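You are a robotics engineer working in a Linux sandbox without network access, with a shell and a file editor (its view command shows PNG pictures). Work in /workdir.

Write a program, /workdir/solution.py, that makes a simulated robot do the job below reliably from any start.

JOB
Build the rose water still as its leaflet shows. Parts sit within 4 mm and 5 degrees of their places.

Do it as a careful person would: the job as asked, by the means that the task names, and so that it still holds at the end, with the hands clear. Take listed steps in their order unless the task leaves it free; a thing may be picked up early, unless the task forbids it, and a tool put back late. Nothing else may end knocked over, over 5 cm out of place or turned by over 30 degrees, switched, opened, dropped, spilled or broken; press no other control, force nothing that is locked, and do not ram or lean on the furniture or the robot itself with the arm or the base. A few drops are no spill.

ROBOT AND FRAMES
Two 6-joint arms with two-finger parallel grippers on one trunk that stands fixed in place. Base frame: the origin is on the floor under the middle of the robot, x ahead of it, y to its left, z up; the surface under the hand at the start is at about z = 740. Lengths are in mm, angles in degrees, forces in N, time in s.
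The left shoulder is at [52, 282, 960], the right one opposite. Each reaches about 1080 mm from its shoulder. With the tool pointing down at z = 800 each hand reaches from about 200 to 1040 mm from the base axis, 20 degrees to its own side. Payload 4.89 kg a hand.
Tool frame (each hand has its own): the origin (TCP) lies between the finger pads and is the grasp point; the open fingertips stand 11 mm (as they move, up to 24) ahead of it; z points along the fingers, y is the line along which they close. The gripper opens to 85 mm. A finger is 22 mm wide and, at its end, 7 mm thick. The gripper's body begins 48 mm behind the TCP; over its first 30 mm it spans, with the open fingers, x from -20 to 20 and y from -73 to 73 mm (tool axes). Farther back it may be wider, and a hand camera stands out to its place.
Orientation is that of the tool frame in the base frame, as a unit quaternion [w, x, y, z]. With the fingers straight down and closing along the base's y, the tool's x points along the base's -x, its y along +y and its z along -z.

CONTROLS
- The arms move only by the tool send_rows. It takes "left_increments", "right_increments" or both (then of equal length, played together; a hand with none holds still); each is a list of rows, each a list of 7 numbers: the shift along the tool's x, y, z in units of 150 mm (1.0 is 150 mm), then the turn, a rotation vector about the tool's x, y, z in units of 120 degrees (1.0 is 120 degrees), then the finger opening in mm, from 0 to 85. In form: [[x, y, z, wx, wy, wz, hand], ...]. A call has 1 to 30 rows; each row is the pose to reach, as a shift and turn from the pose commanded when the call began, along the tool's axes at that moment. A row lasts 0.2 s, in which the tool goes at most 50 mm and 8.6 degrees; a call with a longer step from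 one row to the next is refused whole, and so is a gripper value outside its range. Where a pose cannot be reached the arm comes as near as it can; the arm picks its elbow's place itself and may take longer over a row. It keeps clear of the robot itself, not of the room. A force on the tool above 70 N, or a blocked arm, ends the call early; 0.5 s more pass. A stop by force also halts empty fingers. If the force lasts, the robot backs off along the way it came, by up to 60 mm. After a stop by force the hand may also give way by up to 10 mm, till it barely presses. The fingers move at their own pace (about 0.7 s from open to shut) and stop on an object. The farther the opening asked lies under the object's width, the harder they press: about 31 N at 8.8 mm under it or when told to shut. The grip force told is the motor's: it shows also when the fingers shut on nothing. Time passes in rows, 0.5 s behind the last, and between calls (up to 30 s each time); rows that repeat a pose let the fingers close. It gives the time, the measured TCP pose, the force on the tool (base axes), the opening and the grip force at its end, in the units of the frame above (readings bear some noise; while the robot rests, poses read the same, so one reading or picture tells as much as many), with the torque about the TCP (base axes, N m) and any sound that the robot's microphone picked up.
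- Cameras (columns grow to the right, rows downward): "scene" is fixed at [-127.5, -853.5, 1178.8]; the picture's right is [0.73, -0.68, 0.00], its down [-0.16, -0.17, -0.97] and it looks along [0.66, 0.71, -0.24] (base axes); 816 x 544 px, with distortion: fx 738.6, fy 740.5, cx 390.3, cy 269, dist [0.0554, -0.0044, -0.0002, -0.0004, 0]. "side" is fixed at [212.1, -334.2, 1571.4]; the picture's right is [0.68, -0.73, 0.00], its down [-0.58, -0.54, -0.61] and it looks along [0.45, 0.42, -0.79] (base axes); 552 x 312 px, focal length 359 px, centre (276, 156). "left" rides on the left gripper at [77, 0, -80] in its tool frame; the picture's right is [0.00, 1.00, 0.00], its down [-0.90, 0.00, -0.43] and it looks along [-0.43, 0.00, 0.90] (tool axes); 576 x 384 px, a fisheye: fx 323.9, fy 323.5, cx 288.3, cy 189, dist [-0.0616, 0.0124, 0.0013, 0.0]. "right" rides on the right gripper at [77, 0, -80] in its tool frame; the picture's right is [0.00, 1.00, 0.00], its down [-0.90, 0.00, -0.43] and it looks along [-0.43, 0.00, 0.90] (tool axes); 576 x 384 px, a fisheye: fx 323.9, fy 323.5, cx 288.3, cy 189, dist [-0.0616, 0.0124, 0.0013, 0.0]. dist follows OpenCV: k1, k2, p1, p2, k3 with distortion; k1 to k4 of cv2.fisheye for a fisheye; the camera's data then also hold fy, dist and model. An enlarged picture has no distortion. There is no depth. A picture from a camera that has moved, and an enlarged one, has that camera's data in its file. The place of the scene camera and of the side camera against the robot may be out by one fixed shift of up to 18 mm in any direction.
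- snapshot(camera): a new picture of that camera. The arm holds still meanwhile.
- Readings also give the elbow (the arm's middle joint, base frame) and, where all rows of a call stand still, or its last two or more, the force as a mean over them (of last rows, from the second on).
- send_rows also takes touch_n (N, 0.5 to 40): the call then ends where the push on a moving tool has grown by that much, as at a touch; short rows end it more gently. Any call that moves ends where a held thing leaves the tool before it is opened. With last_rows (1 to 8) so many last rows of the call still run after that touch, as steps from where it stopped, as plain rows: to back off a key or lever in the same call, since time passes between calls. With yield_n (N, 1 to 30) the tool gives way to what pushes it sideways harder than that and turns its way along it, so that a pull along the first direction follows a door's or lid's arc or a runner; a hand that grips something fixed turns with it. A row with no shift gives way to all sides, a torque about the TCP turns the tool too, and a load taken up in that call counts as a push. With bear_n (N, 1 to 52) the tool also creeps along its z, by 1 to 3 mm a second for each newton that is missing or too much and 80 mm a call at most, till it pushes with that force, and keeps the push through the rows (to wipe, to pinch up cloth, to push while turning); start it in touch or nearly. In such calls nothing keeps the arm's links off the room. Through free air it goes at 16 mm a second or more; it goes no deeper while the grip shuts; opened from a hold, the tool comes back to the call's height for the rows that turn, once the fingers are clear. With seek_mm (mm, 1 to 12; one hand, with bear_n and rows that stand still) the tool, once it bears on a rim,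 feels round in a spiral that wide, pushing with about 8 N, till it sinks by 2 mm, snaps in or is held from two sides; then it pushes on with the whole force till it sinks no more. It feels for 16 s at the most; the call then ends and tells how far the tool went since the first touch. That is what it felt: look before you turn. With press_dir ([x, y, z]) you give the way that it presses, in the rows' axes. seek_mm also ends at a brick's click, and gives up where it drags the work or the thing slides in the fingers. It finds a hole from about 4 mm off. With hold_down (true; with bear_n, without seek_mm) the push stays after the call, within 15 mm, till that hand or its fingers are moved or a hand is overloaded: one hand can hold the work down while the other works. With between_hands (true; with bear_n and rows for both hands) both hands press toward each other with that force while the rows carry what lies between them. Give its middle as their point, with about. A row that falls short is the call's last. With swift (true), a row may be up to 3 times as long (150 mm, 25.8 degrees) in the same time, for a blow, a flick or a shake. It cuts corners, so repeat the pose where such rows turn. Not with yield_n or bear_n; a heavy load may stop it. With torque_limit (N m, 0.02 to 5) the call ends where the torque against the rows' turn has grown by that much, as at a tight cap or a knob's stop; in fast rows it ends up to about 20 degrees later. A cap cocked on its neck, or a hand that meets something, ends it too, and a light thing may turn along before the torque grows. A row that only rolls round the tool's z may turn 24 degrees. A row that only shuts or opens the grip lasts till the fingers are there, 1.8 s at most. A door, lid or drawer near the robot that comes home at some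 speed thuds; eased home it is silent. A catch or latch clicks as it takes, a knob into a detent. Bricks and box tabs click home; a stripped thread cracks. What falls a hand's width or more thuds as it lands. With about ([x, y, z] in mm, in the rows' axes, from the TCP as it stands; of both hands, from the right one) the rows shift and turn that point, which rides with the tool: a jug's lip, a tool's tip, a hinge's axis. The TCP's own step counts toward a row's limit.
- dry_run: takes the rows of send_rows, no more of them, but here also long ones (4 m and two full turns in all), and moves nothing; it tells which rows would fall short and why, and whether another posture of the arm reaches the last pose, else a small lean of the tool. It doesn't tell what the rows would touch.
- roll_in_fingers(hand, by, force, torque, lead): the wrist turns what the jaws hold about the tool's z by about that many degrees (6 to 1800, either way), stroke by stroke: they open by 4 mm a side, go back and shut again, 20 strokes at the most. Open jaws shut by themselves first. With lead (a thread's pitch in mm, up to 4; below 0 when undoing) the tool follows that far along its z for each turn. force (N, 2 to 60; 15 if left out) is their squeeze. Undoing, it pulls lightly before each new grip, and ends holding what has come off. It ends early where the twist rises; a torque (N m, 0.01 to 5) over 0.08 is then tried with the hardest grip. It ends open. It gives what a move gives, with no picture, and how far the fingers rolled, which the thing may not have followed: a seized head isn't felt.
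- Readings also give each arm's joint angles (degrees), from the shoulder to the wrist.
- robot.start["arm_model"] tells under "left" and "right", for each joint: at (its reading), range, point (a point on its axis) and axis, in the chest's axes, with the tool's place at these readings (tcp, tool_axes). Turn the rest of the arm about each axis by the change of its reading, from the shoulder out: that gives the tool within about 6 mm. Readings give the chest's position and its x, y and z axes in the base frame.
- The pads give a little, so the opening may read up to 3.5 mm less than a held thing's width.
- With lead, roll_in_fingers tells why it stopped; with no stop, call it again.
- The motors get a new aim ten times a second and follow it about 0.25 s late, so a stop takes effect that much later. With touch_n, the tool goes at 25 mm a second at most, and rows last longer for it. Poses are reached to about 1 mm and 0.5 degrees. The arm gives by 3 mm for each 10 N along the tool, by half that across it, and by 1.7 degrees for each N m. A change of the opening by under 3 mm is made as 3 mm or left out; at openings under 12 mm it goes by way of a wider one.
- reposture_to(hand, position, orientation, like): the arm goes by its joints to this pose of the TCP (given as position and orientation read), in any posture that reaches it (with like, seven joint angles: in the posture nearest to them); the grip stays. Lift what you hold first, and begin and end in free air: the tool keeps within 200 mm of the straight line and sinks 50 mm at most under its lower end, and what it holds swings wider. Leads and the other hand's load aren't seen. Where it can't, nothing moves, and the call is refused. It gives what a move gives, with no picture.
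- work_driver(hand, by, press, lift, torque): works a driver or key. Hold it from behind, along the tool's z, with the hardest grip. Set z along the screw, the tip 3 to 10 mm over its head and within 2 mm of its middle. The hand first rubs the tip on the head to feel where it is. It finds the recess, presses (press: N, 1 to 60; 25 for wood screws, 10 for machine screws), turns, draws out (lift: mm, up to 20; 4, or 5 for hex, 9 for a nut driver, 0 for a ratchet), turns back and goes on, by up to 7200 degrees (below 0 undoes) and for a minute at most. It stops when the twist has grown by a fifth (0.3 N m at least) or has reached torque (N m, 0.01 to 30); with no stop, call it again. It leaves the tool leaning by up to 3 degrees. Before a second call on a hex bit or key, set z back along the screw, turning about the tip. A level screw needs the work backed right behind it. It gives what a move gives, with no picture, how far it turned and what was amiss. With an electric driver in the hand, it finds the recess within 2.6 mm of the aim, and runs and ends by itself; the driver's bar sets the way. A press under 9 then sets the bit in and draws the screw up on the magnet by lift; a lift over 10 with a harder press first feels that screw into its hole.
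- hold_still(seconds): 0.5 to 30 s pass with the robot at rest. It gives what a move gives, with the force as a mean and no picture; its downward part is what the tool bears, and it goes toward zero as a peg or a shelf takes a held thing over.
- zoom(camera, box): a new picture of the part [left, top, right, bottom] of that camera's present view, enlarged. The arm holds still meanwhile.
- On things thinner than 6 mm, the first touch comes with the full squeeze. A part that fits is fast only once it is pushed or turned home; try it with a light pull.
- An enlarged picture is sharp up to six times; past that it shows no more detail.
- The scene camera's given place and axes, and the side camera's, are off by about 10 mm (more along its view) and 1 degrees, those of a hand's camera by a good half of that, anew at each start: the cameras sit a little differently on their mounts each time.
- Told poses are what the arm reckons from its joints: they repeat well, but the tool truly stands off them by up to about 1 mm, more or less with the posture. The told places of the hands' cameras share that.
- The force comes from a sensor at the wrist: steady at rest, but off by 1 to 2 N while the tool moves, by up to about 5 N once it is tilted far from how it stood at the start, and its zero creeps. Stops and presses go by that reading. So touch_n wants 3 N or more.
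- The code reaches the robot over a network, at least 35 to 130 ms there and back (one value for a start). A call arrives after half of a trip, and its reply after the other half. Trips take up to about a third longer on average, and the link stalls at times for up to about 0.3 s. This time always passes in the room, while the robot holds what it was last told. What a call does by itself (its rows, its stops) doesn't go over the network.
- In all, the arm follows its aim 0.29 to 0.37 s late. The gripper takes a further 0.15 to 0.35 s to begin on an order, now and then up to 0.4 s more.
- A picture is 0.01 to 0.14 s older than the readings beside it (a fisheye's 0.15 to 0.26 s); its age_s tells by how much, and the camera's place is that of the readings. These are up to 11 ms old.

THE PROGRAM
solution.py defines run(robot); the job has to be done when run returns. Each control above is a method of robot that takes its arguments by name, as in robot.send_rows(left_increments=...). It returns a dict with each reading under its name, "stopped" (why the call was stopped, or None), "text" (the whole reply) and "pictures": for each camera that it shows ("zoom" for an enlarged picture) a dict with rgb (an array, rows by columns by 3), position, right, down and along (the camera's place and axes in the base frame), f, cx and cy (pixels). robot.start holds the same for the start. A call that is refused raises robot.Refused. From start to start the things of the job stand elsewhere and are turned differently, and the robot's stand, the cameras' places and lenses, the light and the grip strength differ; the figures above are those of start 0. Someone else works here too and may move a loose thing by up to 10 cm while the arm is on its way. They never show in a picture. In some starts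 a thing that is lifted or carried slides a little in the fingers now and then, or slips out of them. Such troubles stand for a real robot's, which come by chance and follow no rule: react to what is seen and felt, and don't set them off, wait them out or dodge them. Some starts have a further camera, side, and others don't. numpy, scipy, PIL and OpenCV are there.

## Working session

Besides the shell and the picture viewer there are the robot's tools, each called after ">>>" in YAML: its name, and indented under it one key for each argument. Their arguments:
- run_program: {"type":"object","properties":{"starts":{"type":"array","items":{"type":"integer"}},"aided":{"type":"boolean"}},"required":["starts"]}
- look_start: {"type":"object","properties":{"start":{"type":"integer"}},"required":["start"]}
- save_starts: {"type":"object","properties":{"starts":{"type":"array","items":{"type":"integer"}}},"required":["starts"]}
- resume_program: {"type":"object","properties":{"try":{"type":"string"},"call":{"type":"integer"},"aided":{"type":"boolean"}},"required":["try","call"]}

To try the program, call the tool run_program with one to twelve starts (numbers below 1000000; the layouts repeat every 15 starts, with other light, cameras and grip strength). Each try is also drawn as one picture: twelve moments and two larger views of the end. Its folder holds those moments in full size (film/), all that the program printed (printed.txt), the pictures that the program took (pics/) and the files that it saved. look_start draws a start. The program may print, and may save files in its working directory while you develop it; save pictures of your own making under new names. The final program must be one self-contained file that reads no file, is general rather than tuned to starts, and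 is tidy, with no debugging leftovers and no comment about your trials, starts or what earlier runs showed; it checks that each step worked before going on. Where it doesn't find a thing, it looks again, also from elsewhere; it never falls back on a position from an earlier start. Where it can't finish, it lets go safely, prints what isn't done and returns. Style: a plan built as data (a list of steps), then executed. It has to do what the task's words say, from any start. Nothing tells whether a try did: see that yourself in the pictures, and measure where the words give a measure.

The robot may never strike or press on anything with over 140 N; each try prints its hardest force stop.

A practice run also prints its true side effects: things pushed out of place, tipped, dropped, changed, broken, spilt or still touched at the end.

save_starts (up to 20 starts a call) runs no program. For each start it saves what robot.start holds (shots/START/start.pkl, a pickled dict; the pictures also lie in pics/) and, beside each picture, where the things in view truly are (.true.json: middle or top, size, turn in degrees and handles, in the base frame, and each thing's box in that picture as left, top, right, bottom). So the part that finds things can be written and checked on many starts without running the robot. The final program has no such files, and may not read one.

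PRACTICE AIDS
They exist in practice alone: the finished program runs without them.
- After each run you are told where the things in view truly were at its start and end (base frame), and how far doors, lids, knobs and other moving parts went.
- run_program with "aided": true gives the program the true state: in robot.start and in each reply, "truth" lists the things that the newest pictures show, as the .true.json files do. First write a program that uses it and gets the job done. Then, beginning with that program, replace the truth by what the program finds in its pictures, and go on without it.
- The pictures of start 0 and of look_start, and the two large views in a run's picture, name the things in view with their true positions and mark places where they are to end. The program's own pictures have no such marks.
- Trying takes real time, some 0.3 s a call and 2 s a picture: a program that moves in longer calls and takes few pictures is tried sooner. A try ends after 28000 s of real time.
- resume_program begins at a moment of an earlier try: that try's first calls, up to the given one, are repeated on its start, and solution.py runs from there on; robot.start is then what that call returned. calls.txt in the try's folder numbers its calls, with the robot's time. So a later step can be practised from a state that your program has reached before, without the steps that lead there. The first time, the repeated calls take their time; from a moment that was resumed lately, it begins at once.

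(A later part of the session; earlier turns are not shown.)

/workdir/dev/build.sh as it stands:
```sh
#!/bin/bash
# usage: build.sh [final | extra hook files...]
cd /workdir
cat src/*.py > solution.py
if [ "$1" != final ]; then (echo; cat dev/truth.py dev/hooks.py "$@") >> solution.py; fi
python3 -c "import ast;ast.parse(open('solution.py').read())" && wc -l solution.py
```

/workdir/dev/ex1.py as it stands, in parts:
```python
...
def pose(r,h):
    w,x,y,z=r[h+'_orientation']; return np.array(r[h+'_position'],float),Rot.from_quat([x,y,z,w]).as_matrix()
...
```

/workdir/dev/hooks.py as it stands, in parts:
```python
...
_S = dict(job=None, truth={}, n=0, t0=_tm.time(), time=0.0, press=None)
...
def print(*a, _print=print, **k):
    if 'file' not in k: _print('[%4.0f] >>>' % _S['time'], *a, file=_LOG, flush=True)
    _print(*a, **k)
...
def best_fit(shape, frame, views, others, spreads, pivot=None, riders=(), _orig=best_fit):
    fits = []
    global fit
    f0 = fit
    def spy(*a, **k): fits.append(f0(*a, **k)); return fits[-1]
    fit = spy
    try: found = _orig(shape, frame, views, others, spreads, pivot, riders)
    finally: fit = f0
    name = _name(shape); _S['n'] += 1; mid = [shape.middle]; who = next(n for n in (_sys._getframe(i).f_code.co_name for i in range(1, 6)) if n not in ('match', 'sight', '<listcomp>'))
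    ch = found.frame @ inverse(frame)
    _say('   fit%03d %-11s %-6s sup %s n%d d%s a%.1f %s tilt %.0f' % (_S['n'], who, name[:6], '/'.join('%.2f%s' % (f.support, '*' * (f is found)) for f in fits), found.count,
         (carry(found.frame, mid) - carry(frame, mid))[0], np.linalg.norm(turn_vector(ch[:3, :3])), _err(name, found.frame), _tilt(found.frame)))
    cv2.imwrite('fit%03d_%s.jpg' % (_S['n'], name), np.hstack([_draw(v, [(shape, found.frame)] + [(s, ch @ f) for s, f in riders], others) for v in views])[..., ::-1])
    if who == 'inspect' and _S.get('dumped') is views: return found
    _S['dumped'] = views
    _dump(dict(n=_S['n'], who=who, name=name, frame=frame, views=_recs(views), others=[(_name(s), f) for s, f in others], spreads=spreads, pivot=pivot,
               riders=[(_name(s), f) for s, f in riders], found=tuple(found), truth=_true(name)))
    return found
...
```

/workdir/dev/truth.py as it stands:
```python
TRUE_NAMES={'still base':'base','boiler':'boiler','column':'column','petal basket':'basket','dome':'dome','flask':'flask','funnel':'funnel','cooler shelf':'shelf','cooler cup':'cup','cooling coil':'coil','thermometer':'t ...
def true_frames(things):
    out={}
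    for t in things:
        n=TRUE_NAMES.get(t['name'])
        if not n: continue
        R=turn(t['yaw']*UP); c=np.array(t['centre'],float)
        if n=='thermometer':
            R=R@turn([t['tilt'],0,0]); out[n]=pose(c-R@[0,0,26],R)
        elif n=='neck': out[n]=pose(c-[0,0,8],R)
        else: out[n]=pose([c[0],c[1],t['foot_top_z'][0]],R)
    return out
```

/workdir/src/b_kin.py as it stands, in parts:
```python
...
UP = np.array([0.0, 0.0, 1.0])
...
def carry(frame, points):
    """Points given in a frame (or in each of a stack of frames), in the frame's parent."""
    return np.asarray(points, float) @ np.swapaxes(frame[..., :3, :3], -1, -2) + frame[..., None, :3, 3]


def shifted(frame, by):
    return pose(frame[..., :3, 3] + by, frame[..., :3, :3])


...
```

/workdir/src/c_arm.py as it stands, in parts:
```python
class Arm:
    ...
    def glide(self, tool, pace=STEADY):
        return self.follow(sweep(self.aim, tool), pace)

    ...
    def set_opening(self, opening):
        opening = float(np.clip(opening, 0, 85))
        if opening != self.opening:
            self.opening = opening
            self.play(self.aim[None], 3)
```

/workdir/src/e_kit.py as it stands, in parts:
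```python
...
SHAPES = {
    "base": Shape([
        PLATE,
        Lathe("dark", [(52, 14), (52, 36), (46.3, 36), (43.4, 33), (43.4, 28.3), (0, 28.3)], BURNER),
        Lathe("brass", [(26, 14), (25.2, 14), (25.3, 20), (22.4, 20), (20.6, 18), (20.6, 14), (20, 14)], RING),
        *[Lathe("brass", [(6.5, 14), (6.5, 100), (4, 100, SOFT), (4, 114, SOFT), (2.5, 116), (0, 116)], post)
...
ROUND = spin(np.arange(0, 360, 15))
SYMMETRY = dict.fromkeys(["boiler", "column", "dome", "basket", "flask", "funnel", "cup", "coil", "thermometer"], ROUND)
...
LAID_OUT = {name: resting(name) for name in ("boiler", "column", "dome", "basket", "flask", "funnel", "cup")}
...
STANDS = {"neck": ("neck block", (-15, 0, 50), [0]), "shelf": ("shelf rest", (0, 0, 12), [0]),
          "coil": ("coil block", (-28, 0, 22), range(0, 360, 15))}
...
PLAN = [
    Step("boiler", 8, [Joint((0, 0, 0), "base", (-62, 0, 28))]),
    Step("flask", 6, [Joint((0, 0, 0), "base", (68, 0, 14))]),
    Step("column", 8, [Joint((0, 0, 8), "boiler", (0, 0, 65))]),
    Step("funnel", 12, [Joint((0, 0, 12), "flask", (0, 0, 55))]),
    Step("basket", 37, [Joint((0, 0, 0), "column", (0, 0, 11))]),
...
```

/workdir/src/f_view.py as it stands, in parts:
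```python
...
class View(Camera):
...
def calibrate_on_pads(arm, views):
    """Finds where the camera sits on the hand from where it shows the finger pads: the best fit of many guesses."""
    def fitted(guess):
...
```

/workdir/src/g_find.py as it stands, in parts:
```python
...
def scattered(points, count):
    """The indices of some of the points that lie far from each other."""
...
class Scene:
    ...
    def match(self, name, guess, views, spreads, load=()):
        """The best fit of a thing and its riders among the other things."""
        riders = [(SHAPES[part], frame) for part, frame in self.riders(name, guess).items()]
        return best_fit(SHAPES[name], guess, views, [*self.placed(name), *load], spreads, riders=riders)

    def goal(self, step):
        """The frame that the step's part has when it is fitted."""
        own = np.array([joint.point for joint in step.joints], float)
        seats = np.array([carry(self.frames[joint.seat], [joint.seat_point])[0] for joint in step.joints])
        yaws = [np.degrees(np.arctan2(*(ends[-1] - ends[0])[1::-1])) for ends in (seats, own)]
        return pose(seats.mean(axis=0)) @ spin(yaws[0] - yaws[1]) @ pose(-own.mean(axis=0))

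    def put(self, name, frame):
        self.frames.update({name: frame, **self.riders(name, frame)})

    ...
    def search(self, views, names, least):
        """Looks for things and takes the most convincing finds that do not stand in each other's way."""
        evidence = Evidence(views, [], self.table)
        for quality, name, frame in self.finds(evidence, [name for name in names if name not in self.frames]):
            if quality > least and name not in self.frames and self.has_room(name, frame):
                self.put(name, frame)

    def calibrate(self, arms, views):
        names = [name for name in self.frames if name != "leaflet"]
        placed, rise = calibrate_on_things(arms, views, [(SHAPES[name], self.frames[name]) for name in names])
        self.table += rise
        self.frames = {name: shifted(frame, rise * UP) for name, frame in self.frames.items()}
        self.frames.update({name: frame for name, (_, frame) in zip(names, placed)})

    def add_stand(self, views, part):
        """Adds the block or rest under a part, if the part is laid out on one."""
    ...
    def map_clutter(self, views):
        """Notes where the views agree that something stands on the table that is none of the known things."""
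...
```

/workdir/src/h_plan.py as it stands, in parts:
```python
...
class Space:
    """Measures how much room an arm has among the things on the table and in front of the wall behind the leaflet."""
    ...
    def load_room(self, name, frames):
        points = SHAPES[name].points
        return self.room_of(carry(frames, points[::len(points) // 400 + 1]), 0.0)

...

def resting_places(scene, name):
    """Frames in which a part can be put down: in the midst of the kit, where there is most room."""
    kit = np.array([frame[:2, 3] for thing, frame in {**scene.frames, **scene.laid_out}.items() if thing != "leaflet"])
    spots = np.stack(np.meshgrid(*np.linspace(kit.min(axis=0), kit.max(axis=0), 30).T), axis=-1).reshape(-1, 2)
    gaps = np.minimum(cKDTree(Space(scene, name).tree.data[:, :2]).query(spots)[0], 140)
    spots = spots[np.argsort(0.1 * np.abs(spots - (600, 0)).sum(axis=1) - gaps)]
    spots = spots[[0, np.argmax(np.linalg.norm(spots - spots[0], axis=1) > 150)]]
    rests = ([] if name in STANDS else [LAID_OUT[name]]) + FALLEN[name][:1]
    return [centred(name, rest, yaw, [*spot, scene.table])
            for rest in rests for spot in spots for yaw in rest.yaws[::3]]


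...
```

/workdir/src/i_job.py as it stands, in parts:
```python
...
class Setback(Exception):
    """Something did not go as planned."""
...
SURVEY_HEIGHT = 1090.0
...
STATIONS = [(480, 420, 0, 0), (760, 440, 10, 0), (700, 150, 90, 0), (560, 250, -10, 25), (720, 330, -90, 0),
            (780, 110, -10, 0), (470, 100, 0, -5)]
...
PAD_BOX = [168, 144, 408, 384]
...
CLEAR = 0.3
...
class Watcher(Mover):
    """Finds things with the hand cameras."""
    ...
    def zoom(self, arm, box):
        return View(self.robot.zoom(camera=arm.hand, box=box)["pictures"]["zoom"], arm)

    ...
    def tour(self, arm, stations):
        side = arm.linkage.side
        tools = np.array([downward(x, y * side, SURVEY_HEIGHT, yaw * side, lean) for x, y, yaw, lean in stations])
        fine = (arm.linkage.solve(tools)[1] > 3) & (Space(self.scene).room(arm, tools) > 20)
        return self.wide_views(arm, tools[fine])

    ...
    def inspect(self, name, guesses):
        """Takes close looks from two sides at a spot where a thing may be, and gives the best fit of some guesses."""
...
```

```bash
cd /workdir; dev/build.sh final; cp -r src old/src_024; sed -i "s/if n not in ('match', 'sight', '<listcomp>'))/if n not in ('match', 'sight', '<listcomp>', '<genexpr>', 'best_fit'))/; s/for i in range(1, 6))/for i in range(1, 9))/" dev/hooks.py; grep -n "genexpr" dev/hooks.py | cut -c1-260
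cat > dev/brief.py <<'E'
import sys,re
out=[];grp=[];last=None
def flush():
    global grp
    if grp: out.append(max(grp)[1]+(' (best of %d)'%len(grp) if len(grp)>1 else '')); grp=[]
for l in sys.stdin:
    l=re.sub(' +',' ',l.rstrip()); m=re.match(r'\[\s*(\d+)\] fit\d+ (inspect|climb|<genexpr>) (\w+) sup (\S+)',l)
    if m:
        if (m[1],m[3])!=last: flush()
        last=m[1],m[3]; grp.append((max(float(x.strip('*')) for x in m[4].split('/')),l))
    else: flush(); out.append(l)
flush(); print('\n'.join(o[:170] for o in out))
E
python3 dev/brief.py < runs/024_start132/log.txt | grep -A22 'cup is nowhere'; echo; python3 dev/brief.py < runs/024_start137/log.txt | grep -A24 'FORCED DROP neck'; echo; python3 dev/brief.py < runs/024_start135/log.txt | grep -A7 'FORCED DROP thermo'
```

```text
2012 solution.py
48:    name = _name(shape); _S['n'] += 1; mid = [shape.middle]; who = next(n for n in (_sys._getframe(i).f_code.co_name for i in range(1, 9)) if n not in ('match', 'sight', '<listcomp>', '<genexpr>', 'best_fit'))
[ 872] >>> Setback: the cup is nowhere to be seen.
[ 872] LOCATE cup call 388
[ 894] fit201 <genexpr> cup sup 0.06*/0.09 n349 d[ 0.1 -0.7 1.5] a4.9 err [-44.4 -24. 58.3] tilt 9 (best of 3)
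[ 905] fit204 <genexpr> cup sup 0.14*/0.15 n294 d[-0.2 -0.2 -0.6] a3.5 err [ -5.3 -4.7 -12.3] tilt 5 (best of 3)
[ 931] finds205 cup 5 views 0.07@908,-109/85 0.06@890,-122/54 0.05@913,-106/24 0.05@902,-111/74 0.05@899,-126/85 truth [866.0, 27.0, 875.0] 71
[ 953] fit228 <genexpr> cup sup 0.26*/0.25 n192 d[ 0. -0.4 0.2] a0.1 err [ 35.6 -141. -107.3] tilt 88 (best of 28)
[ 987] finds234 cup 11 views 0.13@885,-22/140 0.07@888,-116/71 0.06@896,-118/101 0.06@895,-54/105 0.06@884,-119/14 truth [866.0, 27.0, 875.0] 71
[1011] fit262 <genexpr> cup sup 0.39*/0.39 n279 d[ 0.3 0.6 -0.8] a0.0 err [ 26.2 -51.2 -96. ] tilt 74 (best of 30)
[1031] fit288 <genexpr> cup sup 0.25*/0.22 n256 d[ 2.1 4. -1.4] a6.4 err [ 34.9 -134.1 -108.2] tilt 92 (best of 27)
[1060] finds292 cup 17 views 0.07@881,-110/72 0.06@877,-117/16 0.05@908,-106/160 0.05@858,-114/177 0.04@896,-108/4 truth [866.0, 27.0, 875.0] 71
[1079] fit317 <genexpr> cup sup 0.35*/0.35 n85 d[-0. 0. 0.] a0.1 err [ -20.7 -140.5 -105.3] tilt 94 (best of 30)
[1116] finds323 cup 21 views 0.11@859,-117/99 0.11@860,-114/165 0.06@869,-115/74 0.04@898,-68/90 0.04@863,-119/66 truth [866.0, 27.0, 875.0] 71
[1142] fit327 <genexpr> cup sup 0.48*/0.45 n305 d[ 0.6 -2.6 -0.6] a0.1 err [ -5.3 -163.3 -113.7] tilt 91 (best of 7)
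[1173] finds331 cup 21 views 0.02@691,719/133 0.02@682,730/71 0.02@705,717/44 0.02@694,712/47 0.02@691,714/38 truth [866.0, 27.0, 875.0] 71
[1173] LOCATED cup err [ -5.9 -160.8 -113.1] tilt 91 z -6 true tilt 71
[1197] fit333 <genexpr> dome sup 0.66*/0.66 n304 d[ 0. -0. 0.] a0.3 err [ 0.2 -0.3 0.4] tilt 0 (best of 2)
[1208] fit335 <genexpr> shelf sup 0.34*/0.30 n248 d[-0. 0.2 0.1] a0.9 err [ 0.3 -0.3 0.5] tilt 1 (best of 2)
[1208] >>> Setback: the shelf is not in its place.
[1208] LOCATE shelf call 532
[1219] fit338 <genexpr> shelf sup 0.34*/0.34 n250 d[ 0. -0. -0.] a0.0 err [ 0.4 -0.3 0.3] tilt 1 (best of 3)
[1239] finds339 shelf 5 views 0.19@914,55/98 0.17@915,35/99 0.17@906,60/101 0.13@910,50/81 0.13@826,5/101 truth [858.0, 22.0, 844.0] 0
[1256] fit388 <genexpr> shelf sup 0.29*/0.25 n159 d[-0.2 0.6 -2.3] a4.0 err [ 35.9 26.1 -92. ] tilt 17 (best of 52)
[1277] fit418 <genexpr> shelf sup 0.20/0.30* n214 d[ 3.1 -0.1 -2. ] a17.3 err [ -1.4 -27.5 -77.2] tilt 17 (best of 31)

[ 888] FORCED DROP neck [749.1 67.7 909. ] tilt 0
[ 890] >>> Setback: the neck slipped out of the fingers.
[ 890] LOCATE neck call 397
[ 900] fit139 <genexpr> neck sup 0.10*/0.11 n453 d[-2.4 0.7 -1.9] a2.9 err [-72. -47.8 161.2] tilt 15 (best of 3)
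[ 925] finds140 neck 5 views 0.43@811,154/97 0.29@811,154/90 0.20@817,151/120 0.17@813,140/167 0.17@799,153/121 truth [812.0, 155.0, 751.0] 101
[ 946] fit225 <genexpr> neck sup 0.53*/0.50 n353 d[-2.4 -0.8 1.9] a10.2 err [-0.2 0.1 -0.5] tilt 100 (best of 86)
[ 946] LOCATED neck err [-0.2 0.1 -0.5] tilt 100 z -0 true tilt 101
[ 980] fit229 <genexpr> coil sup 0.78*/0.77 n195 d[ 0.1 0. -0. ] a0.2 err [-0.7 -0.3 0.6] tilt 1 (best of 3)
[ 980] PICK neck left cost 11.7 tilt 24 call 430 real 1691
[ 997] fit230 <genexpr> neck sup 0.58*/0.57 n176 d[ 1.3 0.1 -0.1] a0.0 err [ 1.1 0.2 -0.7] tilt 100
[1008] >>> Setback: the hand met something by the neck.
[1008] LOCATE neck call 440
[1017] fit233 <genexpr> neck sup 0.54*/0.55 n350 d[-0. -0. -0.] a0.0 err [ 0.2 0.2 -0.1] tilt 101 (best of 3)
[1017] LOCATED neck err [ 0.2 0.2 -0.1] tilt 101 z 0 true tilt 101
[1017] PICK neck left cost 11.6 tilt 24 call 446 real 1733
[1026] fit234 <genexpr> neck sup 0.49*/0.51 n173 d[-0.3 -0. 0.8] a0.0 err [-0.1 0.2 0.7] tilt 101
[1037] >>> Setback: the hand met something by the neck.
[1037] LOCATE neck call 453
[1046] fit236 <genexpr> neck sup 0.53*/0.53 n351 d[-0. -0. 0.1] a0.1 err [-0. -0. -0.2] tilt 101 (best of 2)
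[1046] LOCATED neck err [ 0. -0. -0.3] tilt 101 z -0 true tilt 101
[1046] PICK neck left cost 10.7 tilt 26 call 459 real 1769
[1053] fit237 <genexpr> neck sup 0.53*/0.51 n189 d[-0.2 0.1 1. ] a0.1 err [-0.2 0.1 0.7] tilt 101
[1065] >>> Setback: the hand met something by the neck.
[1065] LOCATE neck call 465
[1075] fit239 <genexpr> neck sup 0.54*/0.55 n350 d[ 0. -0. 0.1] a0.0 err [0.1 0. 0. ] tilt 101 (best of 2)

[ 836] FORCED DROP thermometer [ 689. 21.8 1008.9] tilt 22
[ 839] >>> Setback: the thermometer slipped out of the fingers.
[ 839] LOCATE thermometer call 368
[ 855] fit116 <genexpr> thermo sup 0.18*/0.16 n256 d[-0.6 1.5 5.1] a6.1 err [ -61.3 -220.4 1009.6] tilt 26 (best of 2)
[ 883] finds117 thermometer 5 views 0.14@799,3/104 0.14@664,184/88 0.12@684,208/76 0.12@686,197/76 0.12@778,-16/128 truth [761.0, 254.0, 28.0] 119
[ 913] fit154 <genexpr> thermo sup 0.39*/0.36 n155 d[1. 0.6 1.5] a0.1 err [ 46. -239. 733.5] tilt 74 (best of 38)
[ 945] fit198 <genexpr> thermo sup 0.22*/0.24 n156 d[-0.7 0.6 -1.1] a3.1 err [-73.5 -55. 721.6] tilt 74 (best of 48)
[ 970] fit246 <genexpr> thermo sup 0.17*/0.15 n261 d[-2.5 0.1 -1.3] a3.0 err [ 15.4 -267.1 739.9] tilt 141 (best of 43)
```

```bash
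cd /workdir; python3 - <<'E'
import cv2,numpy as np
ims=[cv2.imread(f'runs/024_start{s}/film.png')[600:1000,20:620] for s in (131,132,133,207)]
cv2.imwrite('pics/m2.png',np.vstack([np.hstack(ims[:2]),np.hstack(ims[2:])]))
E
```

```text
(no output)
```

View /workdir/pics/m2.png

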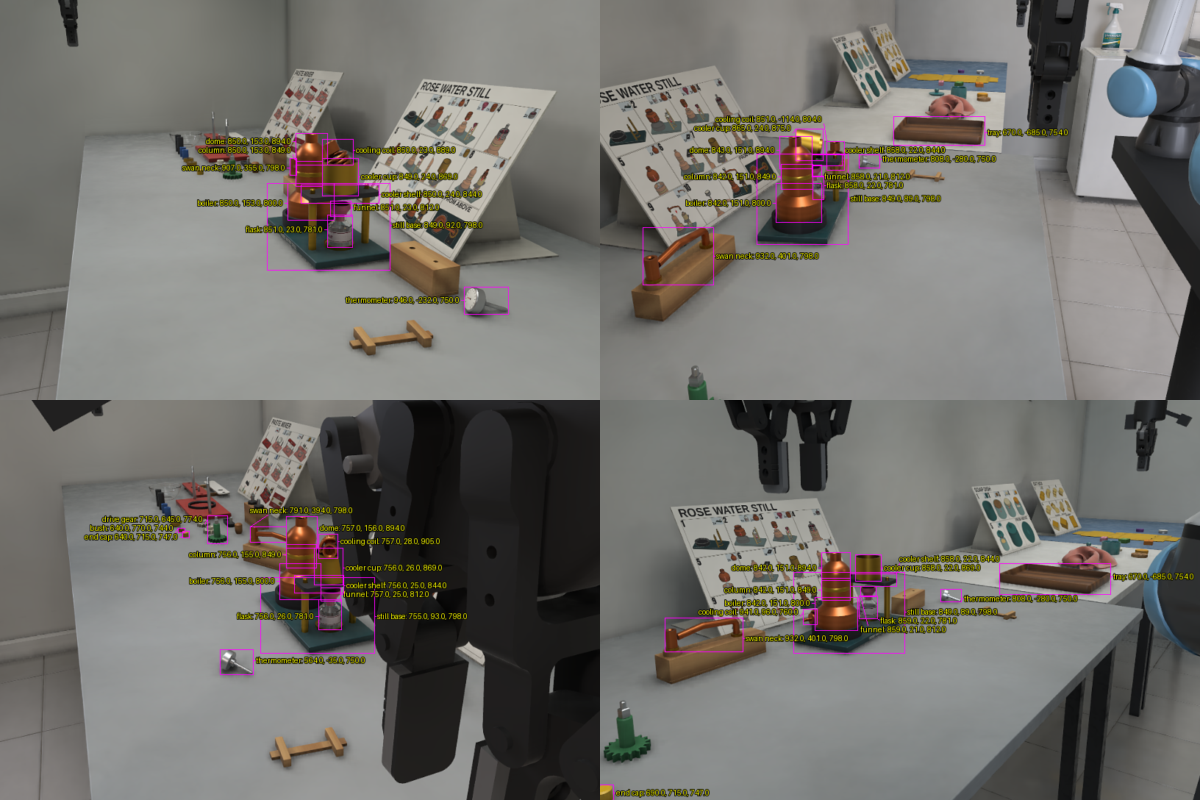

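```bash
cd /workdir; cat dev/truth.py; python3 - <<'E'
def sub(p,*pairs):
    s=open(p).read()
    for a,b in pairs:
        assert s.count(a)==1,(p,a,s.count(a)); s=s.replace(a,b)
    open(p,'w').write(s)
sub('src/h_plan.py',
('''def resting_places(scene, name):''','''def perches(scene, name, goal):
    """Frames in all attitudes in which a part that falls on its seat may come to lodge there."""
    middle, heights, space = SHAPES[name].middle, np.arange(60.0, -4, -3), Space(scene)
    attitudes = Rotation.from_quat(np.random.normal(size=(3000, 4))).as_matrix()
    axes = attitudes[..., 2] if SYMMETRY[name] is ROUND else attitudes.reshape(-1, 9)
    frames = pose(carry(goal, [middle])[0], attitudes[scattered(axes, 160)]) @ pose(-middle)
    falls = shifted(frames[:, None], heights[:, None] * UP)
    free = np.logical_and.accumulate(space.load_room(name, falls) > 1, axis=1)[:, :-1].sum(axis=1)
    return falls[np.arange(len(falls)), free]


def resting_places(scene, name):'''))
E
cat > dev/h_resume.py <<'E'
def _survey(j):
    scene, wide, pads = j.scene, [], []
    for arm in j.arms:
        arm.opening = arm.width; arm.glide(shifted(arm.aim, max(SURVEY_HEIGHT - arm.aim[2, 3], 0) * UP))
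    T = true_frames(_S['raw'].values()); scene.put('base', T['base'])
    for st in PLAN:
        if st.part == LOST[_START]: break
        scene.put(st.part, scene.goal(st)); scene.fitted.append(st.part)
    for arm in j.arms:
        arm.set_opening(85); wide += j.tour(arm, STATIONS)
        for opening in (50, 20):
            arm.set_opening(opening); pads.append(j.zoom(arm, PAD_BOX))
        arm.set_opening(85); calibrate_on_pads(arm, [v for v in wide + pads if v.arm is arm])
    names = [n for n in LAID_OUT if n != st.part]
    scene.search(wide, names, CLEAR); scene.calibrate(j.arms, wide); scene.search(wide, names, 0.24); scene.search(wide, ['leaflet'], .1)
    for p in STANDS:
        if p not in scene.fitted: scene.add_stand(wide, p)
    for s in PLAN[:len(scene.fitted)]: scene.frames[s.part] = scene.goal(s)
    scene.map_clutter(wide); scene.laid_out = dict(scene.frames)
    scene.last_seen[st.part] = shifted(scene.goal(st), (20, 10, 95))
    if COLLECT:
        j.inspect(st.part, [shifted(scene.goal(st), 20 * UP), *perches(scene, st.part, scene.goal(st))[:12]]); raise Setback('collected')
Watcher.survey = _survey
_START = int(_os.getcwd().split('start')[-1].split('_')[0])
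LOST = {131: 'coil', 133: 'coil', 132: 'cup'}
COLLECT = True
E
dev/build.sh dev/h_resume.py
```

```text
TRUE_NAMES={'still base':'base','boiler':'boiler','column':'column','petal basket':'basket','dome':'dome','flask':'flask','funnel':'funnel','cooler shelf':'shelf','cooler cup':'cup','cooling coil':'coil','thermometer':'thermometer','swan neck':'neck','shelf rest':'shelf rest','neck block':'neck block','coil block':'coil block','still leaflet':'leaflet'}
def true_frames(things):
    out={}
    for t in things:
        n=TRUE_NAMES.get(t['name'])
        if not n: continue
        R=turn(t['yaw']*UP); c=np.array(t['centre'],float)
        if n=='thermometer':
            R=R@turn([t['tilt'],0,0]); out[n]=pose(c-R@[0,0,26],R)
        elif n=='neck': out[n]=pose(c-[0,0,8],R)
        else: out[n]=pose([c[0],c[1],t['foot_top_z'][0]],R)
    return out
2171 solution.py
```

>>> resume_program:
  try: "024_start131"
  call: 227
  aided: true

```text
start 131: the program ran to its end; ended at 532 s after 0 calls; force stops 0; side effects: none; picture: runs/025_start131/film.png
truly, at the start (base frame, mm): still base middle [849.0, 92.0, 798.0], turned -89.0 degrees; boiler middle [695.0, 73.0, 772.0], turned 75.0 degrees; column middle [734.0, 328.0, 764.0], turned -70.0 degrees; petal basket middle [652.0, 272.0, 765.0], turned 83.0 degrees; dome middle [810.0, 448.0, 769.0], turned 172.0 degrees; flask middle [756.0, -123.0, 767.0], turned -108.0 degrees; funnel middle [689.0, -198.0, 755.0], turned -178.0 degrees; cooler shelf middle [791.0, -258.0, 756.0], turned -95.0 degrees; cooler cup middle [638.0, -45.0, 768.0], turned -68.0 degrees; cooling coil middle [917.0, -92.0, 804.0], turned -88.0 degrees; thermometer middle [946.0, -232.0, 750.0], turned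 -106.0 degrees; swan neck middle [907.0, 355.0, 798.0], turned -95.0 degrees; neck block middle [906.0, 340.0, 765.0], turned -95.0 degrees; shelf rest middle [791.0, -258.0, 746.0], turned -95.0 degrees; drive gear middle [815.0, 645.0, 774.0], turned -90.0 degrees; coil block middle [918.0, -120.0, 761.0], turned -88.0 degrees
truly, at the end (base frame, mm): still base middle [849.0, 92.0, 798.0], turned -89.0 degrees; boiler middle [850.0, 153.0, 800.0], turned 75.0 degrees; column middle [850.0, 153.0, 849.0], turned -85.0 degrees; petal basket middle [850.0, 153.0, 861.0], turned 67.0 degrees; dome middle [850.0, 153.0, 894.0], turned 142.0 degrees; flask middle [851.0, 23.0, 781.0], turned -94.0 degrees; funnel middle [851.0, 23.0, 812.0], turned -178.0 degrees; cooler shelf middle [850.0, 24.0, 844.0], turned -89.0 degrees; cooler cup middle [849.0, 24.0, 869.0], turned -65.0 degrees; cooling coil middle [850.0, 23.0, 889.0], turned -70.0 degrees; thermometer middle [946.0, -232.0, 750.0], turned -106.0 degrees; swan neck middle [907.0, 355.0, 798.0], turned -95.0 degrees; coil block middle [918.0, -120.0, 761.0], turned -88.0 degrees; still leaflet middle [1105.0, 112.0, 873.0], turned -95.0 degrees; shelf rest middle [791.0, -258.0, 746.0], turned -95.0 degrees; neck block middle [906.0, 340.0, 765.0], turned -95.0 degrees
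Traceback (most recent call last):
  File "solution.py", line 2139, in run
    try: _orig(_Robot(robot))
         ~~~~~^^^^^^^^^^^^^^^
  File "solution.py", line 2018, in run
    builder = Builder(robot)
  File "solution.py", line 1565, in __init__
    self.cameras = {arm: Camera(robot.start["pictures"][arm.hand], arm) for arm in self.arms}
                                ~~~~~~~~~~~~~~~~~~~~~~~^^^^^^^^^^
KeyError: 'left'
```

```bash
cd /workdir && ls . src dev old && wc -l src/* && diff -r src old/src_024; cat dev/build.sh
```

```text
.:
data
dev
old
pics
runs
shots
solution.py
src
start0
tools_truth.py

dev:
ba.py
brief.py
build.sh
cal.pkl
collect1.py
collect2.py
collect3.py
common.py
ed.py
ex1.py
ex2.py
h_cfg.py
h_drop.py
h_miss.py
h_resume.py
h_shove.py
hooks.py
kin0.py
layouts.py
leaf.json
leaf.py
mkdata.py
mont.py
prof.py
prof2.py
rec.py
stats.py
sumr.sh
t.py
t1.py
t10.py
t11.py
t12.py
t13.py
t14.py
t15.py
t16.py
t17.py
t18.py
t19.py
t2.py
t20.py
t21.py
t22.py
t23.py
t24.py
t25.py
t26.py
t27.py
t28.py
t3.py
t30.py
t31.py
t32.py
t33.py
t34.py
t35.py
t36.py
t37.py
t4.py
t5.py
t6.py
t7.py
t8.py
t9.py
truth.py
xy.pkl

old:
final_020.py
hooks_013.py
src_013
src_017
src_019
src_021
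src_024

src:
a_head.py
b_kin.py
c_arm.py
d_shapes.py
e_kit.py
f_view.py
g_find.py
h_plan.py
i_job.py
    16 src/a_head.py
   131 src/b_kin.py
   113 src/c_arm.py
   201 src/d_shapes.py
   180 src/e_kit.py
   259 src/f_view.py
   317 src/g_find.py
   256 src/h_plan.py
   550 src/i_job.py
  2023 total
diff -r src/h_plan.py old/src_024/h_plan.py
183,193d182
< def perches(scene, name, goal):
<     """Frames in all attitudes in which a part that falls on its seat may come to lodge there."""
<     middle, heights, space = SHAPES[name].middle, np.arange(60.0, -4, -3), Space(scene)
<     attitudes = Rotation.from_quat(np.random.normal(size=(3000, 4))).as_matrix()
<     axes = attitudes[..., 2] if SYMMETRY[name] is ROUND else attitudes.reshape(-1, 9)
<     frames = pose(carry(goal, [middle])[0], attitudes[scattered(axes, 160)]) @ pose(-middle)
<     falls = shifted(frames[:, None], heights[:, None] * UP)
<     free = np.logical_and.accumulate(space.load_room(name, falls) > 1, axis=1)[:, :-1].sum(axis=1)
<     return falls[np.arange(len(falls)), free]
< 
< 
#!/bin/bash
# usage: build.sh [final | extra hook files...]
cd /workdir
cat src/*.py > solution.py
if [ "$1" != final ]; then (echo; cat dev/truth.py dev/hooks.py "$@") >> solution.py; fi
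python3 -c "import ast;ast.parse(open('solution.py').read())" && wc -l solution.py
```

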